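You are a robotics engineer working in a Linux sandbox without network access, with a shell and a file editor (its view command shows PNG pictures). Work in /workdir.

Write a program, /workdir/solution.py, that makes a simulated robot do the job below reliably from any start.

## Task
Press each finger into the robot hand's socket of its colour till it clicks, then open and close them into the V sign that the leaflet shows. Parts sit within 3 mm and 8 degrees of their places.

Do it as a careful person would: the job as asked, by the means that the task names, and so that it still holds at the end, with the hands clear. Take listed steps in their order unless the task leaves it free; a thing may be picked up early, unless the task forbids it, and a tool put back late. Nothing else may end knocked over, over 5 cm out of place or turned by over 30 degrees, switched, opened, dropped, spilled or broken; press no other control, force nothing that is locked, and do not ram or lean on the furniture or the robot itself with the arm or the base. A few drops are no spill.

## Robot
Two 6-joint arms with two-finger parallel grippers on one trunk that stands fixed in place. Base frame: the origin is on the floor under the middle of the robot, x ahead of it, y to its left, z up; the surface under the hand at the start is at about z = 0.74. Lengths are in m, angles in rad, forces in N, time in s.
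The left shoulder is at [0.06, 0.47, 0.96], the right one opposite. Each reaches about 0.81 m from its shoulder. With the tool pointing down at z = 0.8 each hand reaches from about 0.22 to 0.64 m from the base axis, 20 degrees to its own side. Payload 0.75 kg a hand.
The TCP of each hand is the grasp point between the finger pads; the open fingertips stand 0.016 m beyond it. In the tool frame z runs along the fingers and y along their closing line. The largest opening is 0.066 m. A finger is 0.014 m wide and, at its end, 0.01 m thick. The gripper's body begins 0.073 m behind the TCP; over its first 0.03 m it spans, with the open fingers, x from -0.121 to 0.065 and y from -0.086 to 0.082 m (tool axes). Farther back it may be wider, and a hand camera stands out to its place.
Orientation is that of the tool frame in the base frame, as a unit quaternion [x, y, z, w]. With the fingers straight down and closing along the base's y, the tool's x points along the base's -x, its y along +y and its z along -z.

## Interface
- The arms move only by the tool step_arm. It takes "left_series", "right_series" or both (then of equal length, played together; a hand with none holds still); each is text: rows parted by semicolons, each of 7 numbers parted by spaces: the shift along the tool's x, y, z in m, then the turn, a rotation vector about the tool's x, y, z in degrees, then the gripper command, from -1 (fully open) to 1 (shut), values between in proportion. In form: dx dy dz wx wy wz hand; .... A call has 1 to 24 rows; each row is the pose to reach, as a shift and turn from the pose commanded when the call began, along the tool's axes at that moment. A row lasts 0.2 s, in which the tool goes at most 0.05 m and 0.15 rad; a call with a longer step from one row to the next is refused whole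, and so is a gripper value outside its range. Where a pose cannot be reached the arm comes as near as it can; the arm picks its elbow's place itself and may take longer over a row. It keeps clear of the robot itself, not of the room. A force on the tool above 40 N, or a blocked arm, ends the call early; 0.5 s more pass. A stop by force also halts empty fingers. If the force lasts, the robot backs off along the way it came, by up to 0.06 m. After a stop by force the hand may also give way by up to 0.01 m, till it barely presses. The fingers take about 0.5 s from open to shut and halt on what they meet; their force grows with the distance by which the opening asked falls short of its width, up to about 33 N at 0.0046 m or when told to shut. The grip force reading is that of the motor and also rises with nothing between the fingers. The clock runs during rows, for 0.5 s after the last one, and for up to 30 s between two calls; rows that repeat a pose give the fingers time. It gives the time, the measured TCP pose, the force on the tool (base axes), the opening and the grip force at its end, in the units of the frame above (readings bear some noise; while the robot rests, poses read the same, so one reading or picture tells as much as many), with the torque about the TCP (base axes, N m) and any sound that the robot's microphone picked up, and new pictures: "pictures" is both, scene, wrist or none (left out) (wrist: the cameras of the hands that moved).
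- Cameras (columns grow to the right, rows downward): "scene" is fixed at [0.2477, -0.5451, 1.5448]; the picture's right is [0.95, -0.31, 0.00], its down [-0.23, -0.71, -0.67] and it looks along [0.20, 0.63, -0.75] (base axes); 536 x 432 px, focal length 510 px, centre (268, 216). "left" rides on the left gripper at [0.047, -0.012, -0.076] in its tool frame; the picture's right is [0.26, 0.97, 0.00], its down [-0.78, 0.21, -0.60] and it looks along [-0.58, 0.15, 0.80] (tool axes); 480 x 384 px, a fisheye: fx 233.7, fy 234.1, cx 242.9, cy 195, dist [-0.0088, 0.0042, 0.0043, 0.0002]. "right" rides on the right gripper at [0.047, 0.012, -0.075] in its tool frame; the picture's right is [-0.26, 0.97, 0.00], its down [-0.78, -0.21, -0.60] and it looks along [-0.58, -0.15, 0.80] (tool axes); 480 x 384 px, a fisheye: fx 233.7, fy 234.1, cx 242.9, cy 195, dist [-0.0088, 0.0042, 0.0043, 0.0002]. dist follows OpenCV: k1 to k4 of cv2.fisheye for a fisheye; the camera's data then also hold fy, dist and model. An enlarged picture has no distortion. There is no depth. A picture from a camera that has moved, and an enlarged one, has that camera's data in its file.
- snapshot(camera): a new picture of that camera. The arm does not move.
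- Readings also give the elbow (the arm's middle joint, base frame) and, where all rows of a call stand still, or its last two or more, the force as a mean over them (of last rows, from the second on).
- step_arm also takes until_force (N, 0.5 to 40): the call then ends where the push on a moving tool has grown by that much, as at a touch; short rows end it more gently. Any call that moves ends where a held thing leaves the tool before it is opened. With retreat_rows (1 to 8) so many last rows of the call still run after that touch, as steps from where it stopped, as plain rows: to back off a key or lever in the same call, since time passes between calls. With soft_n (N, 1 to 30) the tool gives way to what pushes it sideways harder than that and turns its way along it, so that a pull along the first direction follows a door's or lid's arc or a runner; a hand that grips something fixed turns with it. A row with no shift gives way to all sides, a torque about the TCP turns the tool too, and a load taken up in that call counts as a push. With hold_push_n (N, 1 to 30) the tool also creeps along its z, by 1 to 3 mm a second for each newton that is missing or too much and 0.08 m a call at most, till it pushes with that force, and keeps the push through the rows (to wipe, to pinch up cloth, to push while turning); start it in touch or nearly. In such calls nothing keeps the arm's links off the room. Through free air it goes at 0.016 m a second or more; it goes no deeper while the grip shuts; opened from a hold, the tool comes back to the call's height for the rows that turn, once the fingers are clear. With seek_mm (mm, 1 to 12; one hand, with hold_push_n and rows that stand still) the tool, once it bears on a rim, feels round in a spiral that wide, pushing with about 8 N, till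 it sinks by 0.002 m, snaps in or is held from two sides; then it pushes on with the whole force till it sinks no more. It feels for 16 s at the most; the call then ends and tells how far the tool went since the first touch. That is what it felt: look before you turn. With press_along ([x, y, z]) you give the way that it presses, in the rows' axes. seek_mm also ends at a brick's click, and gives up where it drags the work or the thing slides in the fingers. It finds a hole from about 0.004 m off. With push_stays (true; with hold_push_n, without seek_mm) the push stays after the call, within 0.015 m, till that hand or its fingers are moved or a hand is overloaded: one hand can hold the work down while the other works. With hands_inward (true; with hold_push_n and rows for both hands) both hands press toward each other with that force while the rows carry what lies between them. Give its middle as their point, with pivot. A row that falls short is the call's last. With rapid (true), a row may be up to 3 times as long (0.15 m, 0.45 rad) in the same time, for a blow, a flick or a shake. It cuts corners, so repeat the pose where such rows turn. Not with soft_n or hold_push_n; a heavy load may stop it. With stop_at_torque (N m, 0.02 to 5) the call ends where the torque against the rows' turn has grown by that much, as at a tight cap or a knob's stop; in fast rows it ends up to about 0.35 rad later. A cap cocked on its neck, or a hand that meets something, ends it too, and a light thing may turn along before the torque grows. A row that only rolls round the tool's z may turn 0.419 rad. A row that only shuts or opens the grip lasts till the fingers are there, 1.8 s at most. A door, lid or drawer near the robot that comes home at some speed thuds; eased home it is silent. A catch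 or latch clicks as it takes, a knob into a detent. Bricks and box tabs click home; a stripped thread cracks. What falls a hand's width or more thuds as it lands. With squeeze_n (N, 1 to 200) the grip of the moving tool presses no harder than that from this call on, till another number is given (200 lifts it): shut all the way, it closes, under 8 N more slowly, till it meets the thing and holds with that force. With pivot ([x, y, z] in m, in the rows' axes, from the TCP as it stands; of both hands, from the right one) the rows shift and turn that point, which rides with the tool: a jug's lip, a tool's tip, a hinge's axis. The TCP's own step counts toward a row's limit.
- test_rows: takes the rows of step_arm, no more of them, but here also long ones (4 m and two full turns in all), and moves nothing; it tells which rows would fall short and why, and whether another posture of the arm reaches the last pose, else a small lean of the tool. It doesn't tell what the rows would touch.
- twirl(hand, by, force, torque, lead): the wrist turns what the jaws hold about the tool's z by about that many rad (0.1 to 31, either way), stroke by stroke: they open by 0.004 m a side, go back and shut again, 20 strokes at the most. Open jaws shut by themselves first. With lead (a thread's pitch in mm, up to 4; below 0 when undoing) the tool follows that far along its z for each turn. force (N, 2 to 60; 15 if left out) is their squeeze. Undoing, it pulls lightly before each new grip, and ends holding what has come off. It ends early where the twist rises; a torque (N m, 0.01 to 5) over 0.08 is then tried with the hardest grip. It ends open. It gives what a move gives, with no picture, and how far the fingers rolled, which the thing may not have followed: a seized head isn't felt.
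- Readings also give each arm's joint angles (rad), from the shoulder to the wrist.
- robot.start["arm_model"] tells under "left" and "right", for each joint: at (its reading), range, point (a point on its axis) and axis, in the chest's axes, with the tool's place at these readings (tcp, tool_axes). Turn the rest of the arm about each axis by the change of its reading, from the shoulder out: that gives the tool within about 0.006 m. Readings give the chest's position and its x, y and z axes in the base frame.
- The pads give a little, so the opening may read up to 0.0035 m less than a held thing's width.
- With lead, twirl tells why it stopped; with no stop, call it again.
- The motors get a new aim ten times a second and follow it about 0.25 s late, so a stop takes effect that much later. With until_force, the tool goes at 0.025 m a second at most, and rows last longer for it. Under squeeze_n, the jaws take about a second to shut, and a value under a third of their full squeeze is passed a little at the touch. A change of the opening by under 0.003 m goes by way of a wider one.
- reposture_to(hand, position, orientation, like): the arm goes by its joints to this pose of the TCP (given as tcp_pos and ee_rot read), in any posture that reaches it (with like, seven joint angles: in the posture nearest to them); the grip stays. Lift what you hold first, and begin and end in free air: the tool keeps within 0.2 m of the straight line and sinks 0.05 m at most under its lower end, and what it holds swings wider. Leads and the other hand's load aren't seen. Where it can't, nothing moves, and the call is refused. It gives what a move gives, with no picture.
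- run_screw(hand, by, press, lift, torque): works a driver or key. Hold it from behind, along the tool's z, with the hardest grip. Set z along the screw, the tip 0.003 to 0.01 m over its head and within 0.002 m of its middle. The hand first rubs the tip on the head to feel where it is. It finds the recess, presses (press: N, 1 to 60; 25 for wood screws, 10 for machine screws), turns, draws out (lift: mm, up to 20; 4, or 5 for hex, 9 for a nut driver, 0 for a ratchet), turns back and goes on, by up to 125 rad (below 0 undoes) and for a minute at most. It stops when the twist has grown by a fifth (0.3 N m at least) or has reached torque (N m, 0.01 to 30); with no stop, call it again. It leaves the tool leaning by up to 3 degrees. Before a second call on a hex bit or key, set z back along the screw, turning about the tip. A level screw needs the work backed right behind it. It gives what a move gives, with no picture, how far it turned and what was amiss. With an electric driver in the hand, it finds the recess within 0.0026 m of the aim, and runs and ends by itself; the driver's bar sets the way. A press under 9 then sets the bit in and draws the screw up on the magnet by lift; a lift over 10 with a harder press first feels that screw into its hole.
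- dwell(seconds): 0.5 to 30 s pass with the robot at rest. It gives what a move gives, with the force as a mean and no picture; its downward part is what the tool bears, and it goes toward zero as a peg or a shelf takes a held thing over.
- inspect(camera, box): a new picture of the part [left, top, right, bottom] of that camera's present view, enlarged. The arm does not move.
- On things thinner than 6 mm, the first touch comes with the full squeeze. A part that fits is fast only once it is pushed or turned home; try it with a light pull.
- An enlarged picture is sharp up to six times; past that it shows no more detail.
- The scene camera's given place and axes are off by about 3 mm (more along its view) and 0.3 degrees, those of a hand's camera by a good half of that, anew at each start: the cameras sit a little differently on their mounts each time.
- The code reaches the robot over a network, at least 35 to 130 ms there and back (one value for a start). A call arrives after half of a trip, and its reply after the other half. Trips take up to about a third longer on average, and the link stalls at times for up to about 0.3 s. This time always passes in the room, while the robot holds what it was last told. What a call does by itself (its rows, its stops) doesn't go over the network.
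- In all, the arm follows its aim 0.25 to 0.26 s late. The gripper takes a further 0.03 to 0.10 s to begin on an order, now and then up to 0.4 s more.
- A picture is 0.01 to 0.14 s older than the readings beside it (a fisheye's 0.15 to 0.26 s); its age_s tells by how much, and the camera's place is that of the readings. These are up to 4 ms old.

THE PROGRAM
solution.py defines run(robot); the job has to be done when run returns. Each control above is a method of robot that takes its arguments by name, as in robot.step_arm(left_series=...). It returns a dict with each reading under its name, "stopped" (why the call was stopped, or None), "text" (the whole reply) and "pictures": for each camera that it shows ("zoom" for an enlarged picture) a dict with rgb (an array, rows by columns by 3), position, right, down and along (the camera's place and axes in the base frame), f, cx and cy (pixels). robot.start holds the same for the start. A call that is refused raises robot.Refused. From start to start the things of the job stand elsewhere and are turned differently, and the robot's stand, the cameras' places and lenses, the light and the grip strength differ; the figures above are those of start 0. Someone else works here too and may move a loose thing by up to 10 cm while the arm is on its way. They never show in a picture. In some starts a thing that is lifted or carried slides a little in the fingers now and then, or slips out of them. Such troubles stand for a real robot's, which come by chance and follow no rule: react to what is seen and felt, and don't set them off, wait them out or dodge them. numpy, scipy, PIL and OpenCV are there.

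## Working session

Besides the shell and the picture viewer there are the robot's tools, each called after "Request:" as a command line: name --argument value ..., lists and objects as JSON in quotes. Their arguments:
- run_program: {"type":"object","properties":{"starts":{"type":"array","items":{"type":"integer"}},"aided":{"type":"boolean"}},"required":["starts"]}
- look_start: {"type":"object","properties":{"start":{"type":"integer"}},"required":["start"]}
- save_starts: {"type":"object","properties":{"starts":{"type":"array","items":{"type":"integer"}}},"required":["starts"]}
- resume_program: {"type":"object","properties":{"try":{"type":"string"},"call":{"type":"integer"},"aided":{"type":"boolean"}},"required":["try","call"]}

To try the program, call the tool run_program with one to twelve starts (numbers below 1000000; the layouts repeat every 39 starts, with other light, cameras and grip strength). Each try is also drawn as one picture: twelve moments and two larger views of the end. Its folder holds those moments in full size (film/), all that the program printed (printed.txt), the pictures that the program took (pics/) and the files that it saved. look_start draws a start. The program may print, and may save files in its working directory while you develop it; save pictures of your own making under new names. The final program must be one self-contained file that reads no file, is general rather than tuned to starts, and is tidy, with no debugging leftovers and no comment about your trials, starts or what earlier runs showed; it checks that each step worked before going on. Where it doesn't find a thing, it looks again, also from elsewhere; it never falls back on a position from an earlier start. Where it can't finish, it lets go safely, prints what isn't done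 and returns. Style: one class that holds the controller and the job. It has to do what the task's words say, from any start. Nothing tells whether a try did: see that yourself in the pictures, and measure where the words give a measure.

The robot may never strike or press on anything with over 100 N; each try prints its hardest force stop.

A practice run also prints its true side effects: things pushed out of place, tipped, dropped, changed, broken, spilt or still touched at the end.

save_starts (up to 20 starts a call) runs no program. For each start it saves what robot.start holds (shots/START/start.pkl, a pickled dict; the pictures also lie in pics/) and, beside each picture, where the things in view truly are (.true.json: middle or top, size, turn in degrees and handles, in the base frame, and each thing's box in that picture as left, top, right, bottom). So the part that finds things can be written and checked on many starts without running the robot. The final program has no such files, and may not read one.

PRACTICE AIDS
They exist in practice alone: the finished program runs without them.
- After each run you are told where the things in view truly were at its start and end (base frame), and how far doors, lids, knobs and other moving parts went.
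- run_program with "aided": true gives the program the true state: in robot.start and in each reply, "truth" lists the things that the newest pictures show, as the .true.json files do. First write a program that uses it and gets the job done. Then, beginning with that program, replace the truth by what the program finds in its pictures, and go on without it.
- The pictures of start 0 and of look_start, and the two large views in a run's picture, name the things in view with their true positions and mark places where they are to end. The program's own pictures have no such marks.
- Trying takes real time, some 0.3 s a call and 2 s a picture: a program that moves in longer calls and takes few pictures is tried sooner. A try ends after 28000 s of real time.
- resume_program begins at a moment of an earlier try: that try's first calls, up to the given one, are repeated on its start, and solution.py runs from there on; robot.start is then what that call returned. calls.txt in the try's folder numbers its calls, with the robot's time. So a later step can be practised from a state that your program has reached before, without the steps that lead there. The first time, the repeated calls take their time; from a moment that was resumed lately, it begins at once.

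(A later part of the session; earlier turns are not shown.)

View /workdir/tmp/m.jpg

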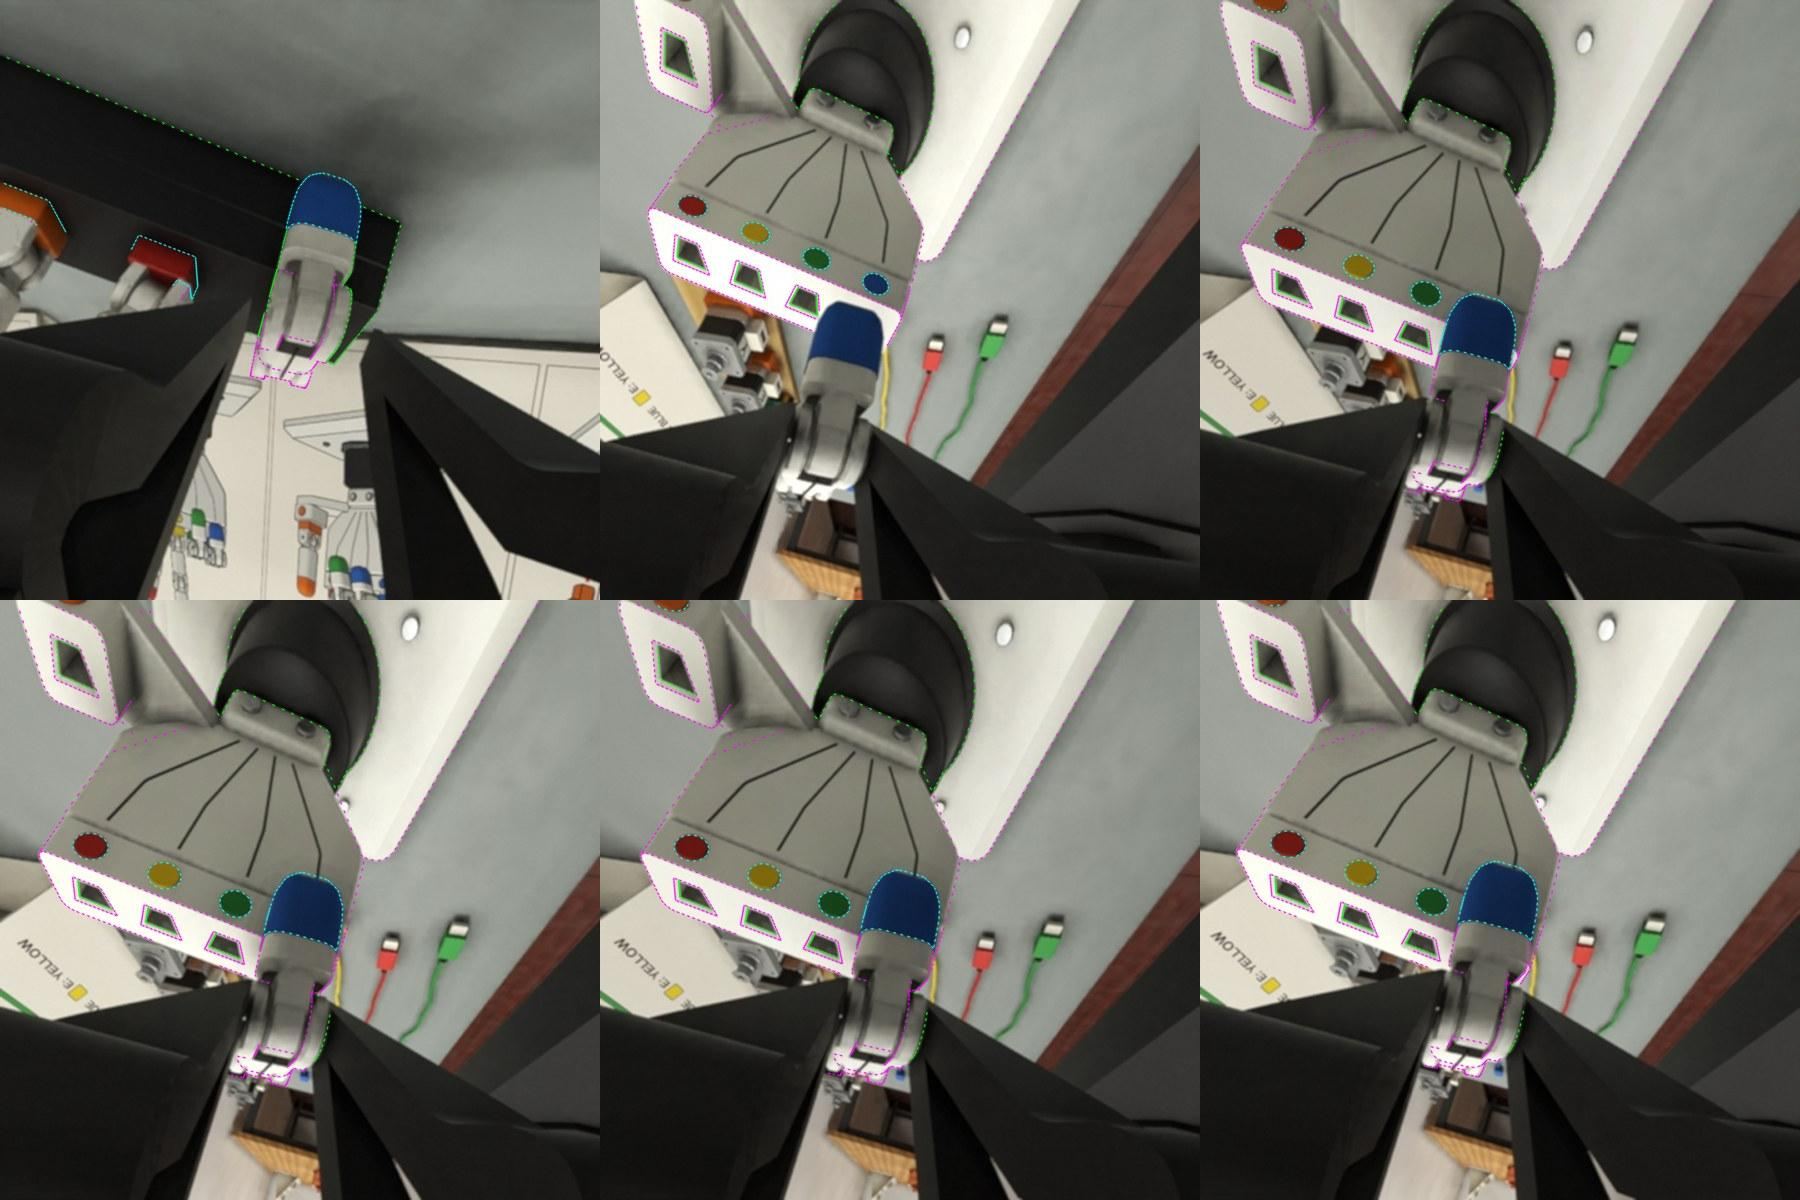

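```bash
cd /workdir && sed -n '/> pose_finger yellow/,$p' runs/021_start1/trace.txt | grep -v '^> \(travel\|park\|with\|home\|come\)\|Trace\|File' | awk '/^  ov/{printf "%s %s %s ", $1,$2, ($3=="S"? $5"S":$4); next} /^  #/{match($0,/F \[[^]]*\]/); printf "%s %s w%s ", $1, substr($0,RSTART,RLENGTH), $(NF-2); next} {sub(/seat.*/,""); sub(/^ */,""); print}' | cut -c1-200 | head -90
```

```text
> pose_finger yellow [call 325]
plan yellow [86. 82.] 0.8 L t17@-113 pinch1 55,82 0s
> stroke yellow [call 325]
#326 F [6.9, 5.6, -1.2] w29.4 #327 F [6.4, 1.7, 2.4] w29.4 #328 F [4.5, 0.2, 3.0] w29.4 #329 F [-0.2, 0.1, 0.5] w29.1 #330 F [-5.0, 3.3, -2.5] w29.1 #331 F [-0.1, -1.1, 1.9] w29.1 #332 F [-0.3, -1.0, 
learnt left [-0.   0.2 -0.2 -1.7  1.5  2.1] hand [482.3 109.9 -66.6]
#334 F [-0.2, -0.4, 2.2] w29.1 ov118 hand 0.72 #336 F [0.4, -0.7, 2.0] w29.1 ov119 hand 0.70 ov120 hand 0.70S ov121 hand+yellow 0.74 yellow hand bends [84.  84.5] true [83.7, 85.1] 
#339 F [-4.4, 6.3, -0.7] w29.1 ov122 hand+yellow 0.72 yellow hand bends [83.5 84.9] true [83.7, 85.1] 
#341 F [1.1, -1.5, 3.6] w29.1 #342 F [-0.7, 0.1, -4.2] w29.1 #343 F [0.2, 0.0, -2.7] w29.1 #344 F [6.5, -8.4, -0.1] w29.1 ov123 hand+yellow 0.75 yellow hand bends [83.8 84.4] true [83.7, 85.1] 
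#346 F [-3.2, 5.0, 0.3] w29.1 #347 F [-4.5, 8.2, -2.3] w29.1 #348 F [0.0, 0.8, -1.0] w29.1 ov124 hand+yellow 0.75 yellow hand bends [84.1 84.1] true [83.7, 85.1] 
#350 F [-2.3, 4.0, 0.9] w18.5 #351 F [0.9, -1.4, -5.5] w18.5 ov125 hand+yellow 0.71 yellow hand bends [75.  84.8] true [75.0, 85.1] 
reach 9.0 done 7.2 of 22.9
#353 F [2.8, -2.4, -4.6] w18.5 ov126 hand+yellow 0.67 ov127 hand+yellow 0.67S yellow hand bends [60.2 84.7] true [60.0, 85.1] 
reach 18.0 done 18.8 of 22.9
#355 F [-5.7, 6.1, -2.3] w18.5 ov128 hand+yellow 0.66 ov129 hand+yellow 0.66S yellow hand bends [56.8 84.9] true [56.6, 85.1] 
reach 21.6 done 21.5 of 22.9
#357 F [-5.2, 7.8, -1.5] w18.5 ov130 hand+yellow 0.69 ov131 hand+yellow 0.67S yellow hand bends [56.3 84.8] true [56.1, 85.1] 
reach 23.2 done 21.9 of 22.9
#359 F [-5.1, 5.7, -2.6] w18.5 ov132 hand+yellow 0.68 ov133 hand+yellow 0.68S yellow hand bends [55.8 85.2] true [56.0, 85.1] 
reach 24.4 done 22.3 of 22.9
#361 F [-3.4, 5.0, -1.0] w29.2 #362 F [0.4, 0.5, -3.6] w29.2 ov134 hand+yellow 0.72 yellow hand bends [56.4 84.5] true [55.9, 85.1] 
#364 F [0.7, 1.1, -3.9] w29.2 plan yellow [56. 85.] 0.7 L t11@-130 pinch2 60,10 0s
> stroke yellow [call 364]
#365 F [1.0, -0.1, -3.5] w29.2 #366 F [0.9, -1.4, 2.5] w29.2 ov135 hand 0.74S toolerr left ([2.  4.5 1.2] mm, [ 0.6  0.1 -0.4] deg) q [ 1.13  0.52  1.35 -0.75  1.23 -1.32]
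learnt left [-0.   0.1 -0.2 -1.7  1.6  2. ] hand [481.8 110.3 -66.6]
#368 F [-1.0, -1.1, 2.5] w29.2 ov136 hand 0.73 #370 F [-0.3, -1.6, 3.4] w29.2 ov137 hand 0.70 ov138 hand+yellow 0.78 yellow hand bends [58.1 83.8] true [55.9, 85.1] 
#373 F [0.8, -1.7, 1.6] w29.2 ov139 hand+yellow 0.76 yellow hand bends [58.2 84.2] true [55.9, 85.1] 
#375 F [-2.0, 3.8, 0.3] w29.2 #376 F [-0.1, 0.9, -2.8] w29.2 #377 F [3.9, -7.4, -1.0] w29.2 #378 F [3.1, -6.0, -0.1] w29.2 ov140 hand+yellow 0.78 yellow hand bends [58.4 84.1] true [55.9, 85.1] 
#380 F [3.0, -7.8, 1.1] w16.9 #381 F [6.0, -6.7, -3.5] w16.9 ov141 hand+yellow 0.77 yellow hand bends [57.  73.8] true [54.5, 74.8] 
reach 9.0 done 6.4 of 45.9
#383 F [3.7, -3.4, -5.4] w17.0 ov142 hand+yellow 0.76 yellow hand bends [55.2 61.3] true [53.1, 62.4] 
reach 18.0 done 14.1 of 45.9
#385 F [1.2, -0.4, -5.4] w16.9 ov143 hand+yellow 0.79 yellow hand bends [49.7 53.9] true [48.0, 54.2] 
reach 27.0 done 18.7 of 45.9
#387 F [0.6, -1.8, -4.6] w16.9 ov144 hand+yellow 0.82 yellow hand bends [47.5 45.5] true [45.9, 45.8] 
reach 36.0 done 23.9 of 45.9
#389 F [-0.2, 1.4, -3.5] w28.8 #390 F [1.4, 0.5, -3.8] w28.8 ov145 hand+yellow 0.86 yellow hand bends [47.4 45.2] true [45.8, 45.8] 
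#392 F [0.8, 0.2, -3.3] w28.8 plan yellow [47. 45.] 0.3 L t21@-108 pinch2 60,10 0s
> stroke yellow [call 392]
#393 F [0.0, 0.3, -4.5] w28.8 #394 F [0.1, -1.1, 2.2] w28.8 ov146 hand 0.66S ov147 hand 0.69S toolerr left ([0.4 5.3 1.3] mm, [ 1.2  0.2 -0.4] deg) q [ 1.08  0.45  1.26 -0.53  1.28 -1.51]
learnt left [-0.   0.2 -0.2 -1.9  1.9  2.2] hand [480.5 111.  -67.5]
#396 F [0.2, -3.3, 2.9] w28.8 ov148 hand 0.69 ov149 hand 0.70S #398 F [0.1, -1.1, 2.9] w28.8 ov150 hand 0.74 ov151 hand+yellow 0.81 yellow hand bends [47.4 45. ] true [45.8, 45.8] 
#401 F [0.3, -1.0, 2.6] w28.8 ov152 hand+yellow 0.77 yellow hand bends [47.5 45.2] true [45.8, 45.8] 
#403 F [-0.1, 0.3, 1.8] w28.8 #404 F [-2.8, 6.0, -2.2] w28.8 #405 F [-1.7, 3.4, -2.1] w28.8 #406 F [3.9, -8.8, -0.4] w28.8 ov153 hand+yellow 0.82 yellow hand bends [47.1 45.9] true [45.8, 45.8] 
#408 F [2.8, -5.4, 0.2] w17.0 #409 F [1.5, 0.6, -4.9] w17.1 ov154 hand+yellow 0.80 yellow hand bends [46.1 42. ] true [44.6, 42.0] 
reach 9.0 done 2.4 of 22.3
#411 F [1.5, 0.9, -5.9] w17.1 ov155 hand+yellow 0.77 yellow hand bends [46.9 35.5] true [45.5, 35.7] 
reach 18.0 done 6.5 of 22.3
#413 F [-2.6, 5.2, -3.1] w17.1 ov156 hand+yellow 0.78 yellow hand bends [48.1 28. ] true [46.8, 28.4] 
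reach 27.0 done 11.1 of 22.3
#415 F [-4.3, 6.0, -2.7] w28.9 #416 F [1.3, -1.1, -2.9] w28.9 ov157 hand+yellow 0.87 yellow hand bends [48.2 27.9] true [46.8, 28.4] 
#418 F [0.3, -0.8, -3.3] w28.9 plan yellow [48. 28.] 0.3 L t19@-111 pinch2 60,10 0s
> stroke yellow [call 418]
#419 F [1.3, -1.1, -2.1] w28.9 #420 F [-4.3, 7.4, -2.4] w28.9 ov158 hand 0.68S ov159 hand 0.68S toolerr left ([3.5 6.3 0.2] mm, [ 0.9 -1.7 -0.9] deg) q [ 0.99  0.43  1.18 -0.32  1.36 -1.7 ]
learnt left [-0.1  0.2 -0.3 -1.6  2.1  2.4] hand [478.1 111.2 -68.3]
#422 F [0.2, -1.5, 2.7] w28.9 ov160 hand 0.70 ov161 hand 0.69S #424 F [-4.8, 6.9, -1.4] w28.9 ov162 hand 0.74 ov163 hand+yellow 0.85 yellow hand bends [48.1 28.1] true [46.8, 28.4] 
#427 F [0.3, -0.9, 1.9] w28.9 ov164 hand+yellow 0.85 yellow hand bends [47.8 28.5] true [46.8, 28.4] 
#429 F [0.4, -0.1, 1.8] w28.9 #430 F [5.3, -8.1, 1.1] w28.9 #431 F [3.4, -5.8, -0.4] w28.9 ov165 hand+yellow 0.87 yellow hand bends [48.1 27.7] true [46.8, 28.4] 
#433 F [3.8, -4.3, -0.3] w16.9 #434 F [-0.9, 3.7, 0.5] w16.9 ov166 hand+yellow 0.81 yellow hand bends [49.7 28. ] true [48.6, 28.1] 
reach 8.7 done -0.2 of 11.0
#436 F [-4.2, 7.2, -0.7] w16.9 ov167 hand+yellow 0.81 yellow hand bends [54.3 25.7] true [52.3, 27.0] 
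reach 17.6 done 1.3 of 11.0
#438 F [-0.9, 0.5, 1.9] w28.8 #439 F [1.2, -1.1, -3.3] w28.8 ov168 hand+yellow 0.89 yellow hand bends [54.4 25.1] true [52.3, 27.0] 
#441 F [1.5, 0.2, -3.4] w28.8 plan yellow [54. 25.] 0.3 L t17@-113 pinch2 60,10 0s
> stroke yellow [call 441]
#442 F [0.3, -1.1, -2.1] w28.8 #443 F [1.5, -2.3, 3.6] w28.8 ov169 hand 0.64S ov170 hand 0.69S toolerr left ([3.3 6.6 0.9] mm, [ 0.9 -1.2 -0.3] deg) q [ 1.    0.42  1.22 -0.33  1.31 -1.69]
learnt left [-0.1  0.1 -0.4 -1.4  2.4  2.5] hand [476.4 111.1 -68.6]
#445 F [1.0, -1.5, 2.6] w28.8 ov171 hand 0.72 #447 F [-4.2, 5.1, -0.6] w28.8 ov172 hand 0.74 ov173 hand+yellow 0.86 yellow hand bends [53.6 26.6] true [52.3, 27.0] 
#450 F [0.4, -0.9, 2.4] w28.8 ov174 hand+yellow 0.83 yellow hand bends [53.7 26.3] true [52.3, 27.0] 
#452 F [-2.4, 1.9, 0.7] w28.8 #453 F [-0.5, 1.8, -1.3] w28.8 #454 F [0.6, 0.2, -3.5] w28.8 #455 F [4.1, -7.1, 0.7] w28.8 ov175 hand+yellow 0.90 yellow hand bends [54.  26.1] true [52.3, 27.0] 
#457 F [4.6, -7.6, 0.6] w17.1 #458 F [-4.0, 4.7, -0.3] w17.1 ov176 hand+yellow 0.80 yellow hand bends [53.9 25.8] true [52.0, 27.0] 
reach 8.0 done 0.1 of 10.0
#460 F [-3.2, 3.4, 0.6] w17.1 ov177 hand+yellow 0.86 yellow hand bends [54.4 24. ] true [52.2, 25.6] 
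reach 15.8 done 1.3 of 10.0
#462 F [-2.8, 2.7, -0.2] w28.9 #463 F [-0.1, -0.1, -3.2] w28.9 ov178 hand+yellow 0.88 yellow hand bends [54.3 24.1] true [52.2, 25.6] 
#465 F [0.2, -0.2, -3.6] w28.9 plan yellow [54. 24.] 0.3 L t18@-112 pinch2 60,10 0s
> stroke yellow [call 465]
#466 F [0.4, 0.3, -3.0] w28.9 #467 F [5.0, -8.5, 1.0] w28.9 ov179 hand 0.66S ov180 hand 0.66S toolerr left ([0.2 7.1 2.3] mm, [0.6 0.2 0.2] deg) q [ 1.    0.41  1.25 -0.33  1.29 -1.69]
learnt left [-0.   0.2 -0.3 -1.5  2.5  2.5] hand [476.5 111.4 -68.8]
#469 F [-0.2, -1.4, 3.4] w28.9 ov181 hand 0.73 #471 F [0.2, -0.6, 1.5] w28.9 ov182 hand 0.74 ov183 hand+yellow 0.84 yellow hand bends [53.7 25. ] true [52.2, 25.6] 
#474 F [0.4, -1.5, 2.3] w28.9 ov184 hand+yellow 0.81 yellow hand bends [53.9 24.3] true [52.2, 25.6] 
#476 F [0.6, -1.6, 3.1] w28.9 #477 F [1.8, -2.6, -3.1] w28.9 #478 F [4.9, -6.3, -0.2] w28.9 ov185 hand+yellow 0.89 yellow hand bends [54.  24.2] true [52.2, 25.6] 
#480 F [5.2, -5.1, -1.3] w16.7 #481 F [-1.8, 4.4, 0.0] w16.7 ov186 hand+yellow 0.83 yellow hand bends [54.6 22. ] true [52.9, 23.1] 
reach 7.1 done 1.4 of 8.8
#483 F [-2.1, 4.2, -0.3] w16.6 ov187 hand+yellow 0.84 yellow hand bends [57.  17.9] true [54.8, 19.5] 
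reach 13.2 done 3.9 of 8.8
#485 F [-3.3, 4.9, 0.1] w16.6 ov188 hand+yellow 0.87 yellow hand bends [58.4 16.2] true [55.8, 18.6] 
reach 17.3 done 5.0 of 8.8
#487 F [-2.9, 4.2, -1.4] w28.9 #488 F [-0.2, 0.6, -4.2] w28.9 ov189 hand+yellow 0.90 yellow hand bends [58.1 16.4] true [55.8, 18.6] 
#490 F [-0.1, 1.7, -3.4] w28.9 for n in SIGN: j.pose_finger(n)
~~~~~~~~~~~~~^^^
```

```bash
cd /workdir; ls; wc -l src/*.py dev/*.py; cat solution.py
```

```text
__pycache__
dev
mont.py
pics
runs
shots
solution.py
src
start0
tmp
tr.sh
    69 src/a_geometry.py
    68 src/b_shapes.py
    76 src/c_models.py
   231 src/d_vision.py
    79 src/e_arm.py
    76 src/f_room.py
   147 src/g_grips.py
    48 src/m_job.py
   213 src/p_plan.py
    94 src/q_moves.py
    75 src/r_look.py
   151 src/s_fetch.py
    53 src/t_pose.py
   116 dev/aid.py
    41 dev/ba.py
    50 dev/base.py
   103 dev/ctl.py
    40 dev/fit_fing.py
    30 dev/fit_fing2.py
    20 dev/fit_hand.py
    16 dev/layouts.py
    14 dev/lib.py
    15 dev/off.py
     9 dev/plot.py
    59 dev/pm.py
    52 dev/tools.py
  1945 total
import sys; sys.path.insert(0,'/workdir/dev')
from aid import *
AFTER={'green':('blue','yellow'),'red':('yellow',)}
def run(robot):
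    j=Dev(Spy(robot)); j.from_truth(); todo=['blue','yellow','green','red','orange']
    try:
        while todo:
            for n in todo:
                if any(m in todo for m in AFTER.get(n,())): continue
                ch=grips(n,j.fingers[n].bends)
                p=j.fetch_plan(n,[o for side in SIDES for o in j.picks(n,side,ch)],ch)
                if p: break
            if p is None: print('no plan',todo); return
            print(n,ps(p)); j.fetch(n,p); todo.remove(n)
        for n in SIGN: j.pose_finger(n)
        for side in SIDES: j.park(side)
    except Exception as e:
        log(traceback.format_exc()); print(repr(e))
    j.dump()
```

```bash
cd /workdir; cat src/a_geometry.py src/b_shapes.py src/c_models.py
```

```text
import functools
import itertools
from types import SimpleNamespace

import cv2
import numpy as np
from scipy.sparse.csgraph import dijkstra
from scipy.spatial import ConvexHull
from scipy.spatial.transform import Rotation

MM = 0.001
DEG = np.pi / 180
X, Y, Z = np.eye(3)


# ---------------------------------------------------------------- poses

def pose(turn=(0, 0, 0), at=(0, 0, 0)):
    """4 x 4 pose from a rotation vector and a position."""
    T = np.eye(4)
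    T[:3, :3] = cv2.Rodrigues(np.asarray(turn, float))[0]
    T[:3, 3] = at
    return T


def shift(x=0.0, y=0.0, z=0.0):
    T = np.eye(4)
    T[:3, 3] = x, y, z
    return T


def spin(axis, degrees):
    return pose(axis * degrees * DEG)


def inv(T):
    U = np.eye(4)
    U[:3, :3] = T[:3, :3].T
    U[:3, 3] = -U[:3, :3] @ T[:3, 3]
    return U


def carry(T, points):
    return np.asarray(points) @ T[:3, :3].T + T[:3, 3]


def turn_of(T):
    return Rotation.from_matrix(T[:3, :3]).as_rotvec()


def unit(v):
    return v / np.maximum(np.linalg.norm(v, axis=-1, keepdims=True), 1e-12)


def between(A, B, t):
    """The pose a share t of the way from A to B."""
    D = inv(A) @ B
    return A @ pose(turn_of(D) * t, D[:3, 3] * t)


def apart(A, B):
    """Distance and angle between two poses."""
    D = inv(A) @ B
    return np.linalg.norm(D[:3, 3]), np.linalg.norm(turn_of(D))


def heading(T):
    return np.degrees(np.arctan2(T[1, 0], T[0, 0]))


# ---------------------------------------------------------------- shapes (drawn in mm)

WHITE, BLACK, SHADE, RED, ORANGE, YELLOW, GREEN, BLUE, UNKNOWN = range(9)


def outline(half_x, half_y, radius=0.0, steps=4):
    """Corner points of a rounded rectangle, counter-clockwise."""
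    points = []
    for k, (sx, sy) in enumerate([(1, 1), (-1, 1), (-1, -1), (1, -1)]):
        for a in np.radians(90 * k + np.linspace(0, 90, steps + 1 if radius else 1)):
            points.append([sx * (half_x - radius) + radius * np.cos(a), sy * (half_y - radius) + radius * np.sin(a)])
    return np.array(points)


def circle(radius, steps=24):
    a = np.arange(steps) * 2 * np.pi / steps
    return radius * np.c_[np.cos(a), np.sin(a)]


def stack(*layers, at=(0, 0)):
    """Points of (outline, height) layers."""
    return np.vstack([np.c_[points + at, np.full(len(points), z)] for points, z in layers])


def prism(points, z0, z1, at=(0, 0)):
    return stack((points, z0), (points, z1), at=at)


def edge_samples(a, b, normals, tones, spacing):
    """Rows of point, direction, the two faces' normals, inner and outer tone and share of the length."""
    length = np.linalg.norm(b - a)
    n = max(1, round(length / spacing))
    return [np.r_[a + (b - a) * (i + 0.5) / n, (b - a) / length, *normals, *tones, length / n] for i in range(n)]


def solid(points, tone, sharp=False, spacing=1.5):
    """A convex solid. Its silhouette counts as an edge, and so do its creases if it is sharp."""
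    points = np.asarray(points, float) * MM
    hull = ConvexHull(points)
    rows = []
    for i, near in enumerate(hull.neighbors):
        for k, j in enumerate(near):
            if j > i and hull.equations[i, :3] @ hull.equations[j, :3] < 0.9999:
                a, b = points[np.delete(hull.simplices[i], k)]
                rows += edge_samples(a, b, hull.equations[[i, j], :3], (tone, UNKNOWN), spacing * MM)
    middle = (points.min(0) + points.max(0)) / 2
    return SimpleNamespace(planes=np.unique(hull.equations.round(7), axis=0), middle=middle, tone=tone, sharp=sharp,
                           radius=np.linalg.norm(points - middle, axis=1).max(), edges=np.array(rows), marks=[])


def mark(host, points, normal, inside, outside, spacing=1.5, slope=0.0):
    """Draws a closed line (counter-clockwise about normal) on a solid; slope leans its face inward."""
    points = np.asarray(points, float) * MM
    for a, b in zip(points, np.roll(points, -1, 0)):
        outward = unit(np.cross(b - a, normal))
        host.marks += edge_samples(a, b, (unit(normal - slope * outward), outward), (inside, outside), spacing * MM)


def body(*solids):
    """A rigid group of solids with all their edge samples in one table."""
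    rows = [np.c_[table, np.full((len(table), 3), (i, kind, s.sharp))]
            for i, s in enumerate(solids) for kind, table in enumerate((s.edges, s.marks)) if len(table)]
    t = np.vstack(rows)
    return SimpleNamespace(solids=solids, point=t[:, :3], direction=t[:, 3:6], n1=t[:, 6:9], n2=t[:, 9:12],
                           inside=t[:, 12].astype(int), outside=t[:, 13].astype(int), length=t[:, 14],
                           owner=t[:, 15].astype(int), drawn=t[:, 16] > 0, sharp=t[:, 17] > 0)



# ---------------------------------------------------------------- the parts
# The hand's frame sits on the middle of its top face, with the palm toward -y. A finger's frame sits under its
# collar and is turned like the hand once it is in its socket. The holder's frame sits on the thumb's slot.

def finger_shape(tone, slot, socket, hinge, lengths):
    """A finger: a base with peg and collar, then one segment for each length, each on a hinge about its x."""
    hinge = shift(z=18 * MM) @ hinge
    section, arc = outline(8.8, 8.3, 4.7), np.radians(np.arange(0, 181, 20))
    cheek = np.vstack([8.2 * np.c_[np.cos(arc), np.sin(arc)], [[-8.2, -10], [8.2, -10]]])

    def cheeks(T):
        return [solid(carry(T, prism(cheek, 4.8 * s, 9.2 * s)[:, [2, 0, 1]] * MM) / MM, WHITE, True) for s in (1, -1)]

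    def shaft(end):
        return [solid(prism(circle(7, 16), -4.6, 4.6)[:, [2, 0, 1]], WHITE), solid(prism(outline(4.6, 6), 0, 11), WHITE),
                solid(prism(section, 11, end), WHITE)]

    peg = prism(np.array([[3.4, -4.5], [5.8, 4.5], [-5.8, 4.5], [-3.4, -4.5]]), -14, 0)
    bodies = [body(solid(prism(outline(9.15, 8.9), 0, 8.7), tone), solid(peg, tone), *cheeks(hinge))]
    bodies += [body(*shaft(length - 10), *cheeks(shift(z=length * MM))) for length in lengths[:-1]]
    end = lengths[-1]
    dome = [(section * scale, end - drop) for scale, drop in ((1, 17), (1, 9.9), (0.94, 5.8), (0.78, 2.3), (0.54, 0))]
    bodies.append(body(*shaft(end - 17), solid(stack(*dome), tone)))
    return SimpleNamespace(tone=tone, slot=shift(slot * MM), socket=shift(*np.array(socket) * MM), hinge=hinge,
                           lengths=np.array(lengths) * MM, bodies=bodies)


FINGERS = {"blue": finger_shape(BLUE, -92, (-36, 0, 0), spin(Y, -8), (34.3, 35)),
           "red": finger_shape(RED, -46, (36, 0, 0), spin(Y, 12), (39.1, 43.2)),
           "orange": finger_shape(ORANGE, 0, (64, -24, -62), spin(Z, -90), (59.2,)),
           "green": finger_shape(GREEN, 46, (-12, 0, 0), spin(Y, -7), (40.2, 42.1)),
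           "yellow": finger_shape(YELLOW, 92, (12, 0, 0), spin(Y, -7), (45.1, 44.5))}


def segments(name, T, bends):
    """Poses of a finger's base and segments, for its hinges' angles in degrees."""
    shape = FINGERS[name]
    poses, joint = [T], T @ shape.hinge
    for length, bend in zip(shape.lengths, bends):
        poses.append(joint @ spin(X, bend))
        joint = poses[-1] @ shift(z=length)
    return poses


def hand_shape():
    bar = solid(prism(outline(50, 13, 4), -16, 0), WHITE, True, 2)
    block = solid(prism(outline(13, 13, 4), -78, -62, at=(64, -24)), WHITE, True, 2)
    rim = np.array([[4.6, -6], [7.7, 6], [-7.7, 6], [-4.6, -6]])
    hole = np.array([[3.7, -4.8], [6.2, 4.8], [-6.2, 4.8], [-3.7, -4.8]])
    for name, finger in FINGERS.items():
        host, (x, y, z) = block if name == "orange" else bar, finger.socket[:3, 3] / MM
        mark(host, stack((rim, z), at=(x, y)), Z, WHITE, WHITE)
        mark(host, stack((hole, z - 1.0), at=(x, y)), Z, SHADE, WHITE, slope=1.0)
        mark(host, prism(circle(5.2, 16), y - 13.3, 0, at=(x, z - 7.7))[:16, [0, 2, 1]], -Y, finger.tone, WHITE)
    palm = stack(*[(outline(half, 13, 3, 2), z) for half, z in ((50, -16), (49, -48), (24, -86))])
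    strut = prism(np.array([[20, -13], [44, 8], [76, -14], [76, -35], [54, -36]]), -85, -78)
    column = stack((circle(28, 32), -98), (circle(30, 32), -100), (circle(33.5, 32), -135))
    plate = stack((outline(76, 68, 12), -156), (outline(76, 68, 12), -148), (outline(68, 59, 1, 2), -140))
    return body(bar, block, *[solid(points, tone, spacing=4) for points, tone in (
        (palm, WHITE), (prism(outline(20.6, 16.8, 3, 2), -98, -86), WHITE), (strut, WHITE), (column, BLACK),
        (prism(circle(36, 32), -140, -135), BLACK), (plate, WHITE))])


HAND = hand_shape()
HOLDER = body(solid(prism(outline(114.6, 24.6), -36, 0, at=(0, 8)), BLACK, spacing=3))
JAW_MIDDLE = shift(x=4.2 * MM)
JAW_TIP = solid([[s * x, y, z] for s in (1, -1) for x, y, z in (
    (5.1, -0.2, 15.1), (5.1, 0.3, 15.1), (24, 5, -39), (12.6, 25, -30))], BLACK)
JAW = body(JAW_TIP, solid(prism(outline(26, 10), -75, -36, at=(0, 17)), BLACK))


def jaws(T, opening, shape=JAW):
    return [(shape, T @ JAW_MIDDLE @ spin(Z, turn) @ shift(y=opening / 2)) for turn in (0, 180)]
```

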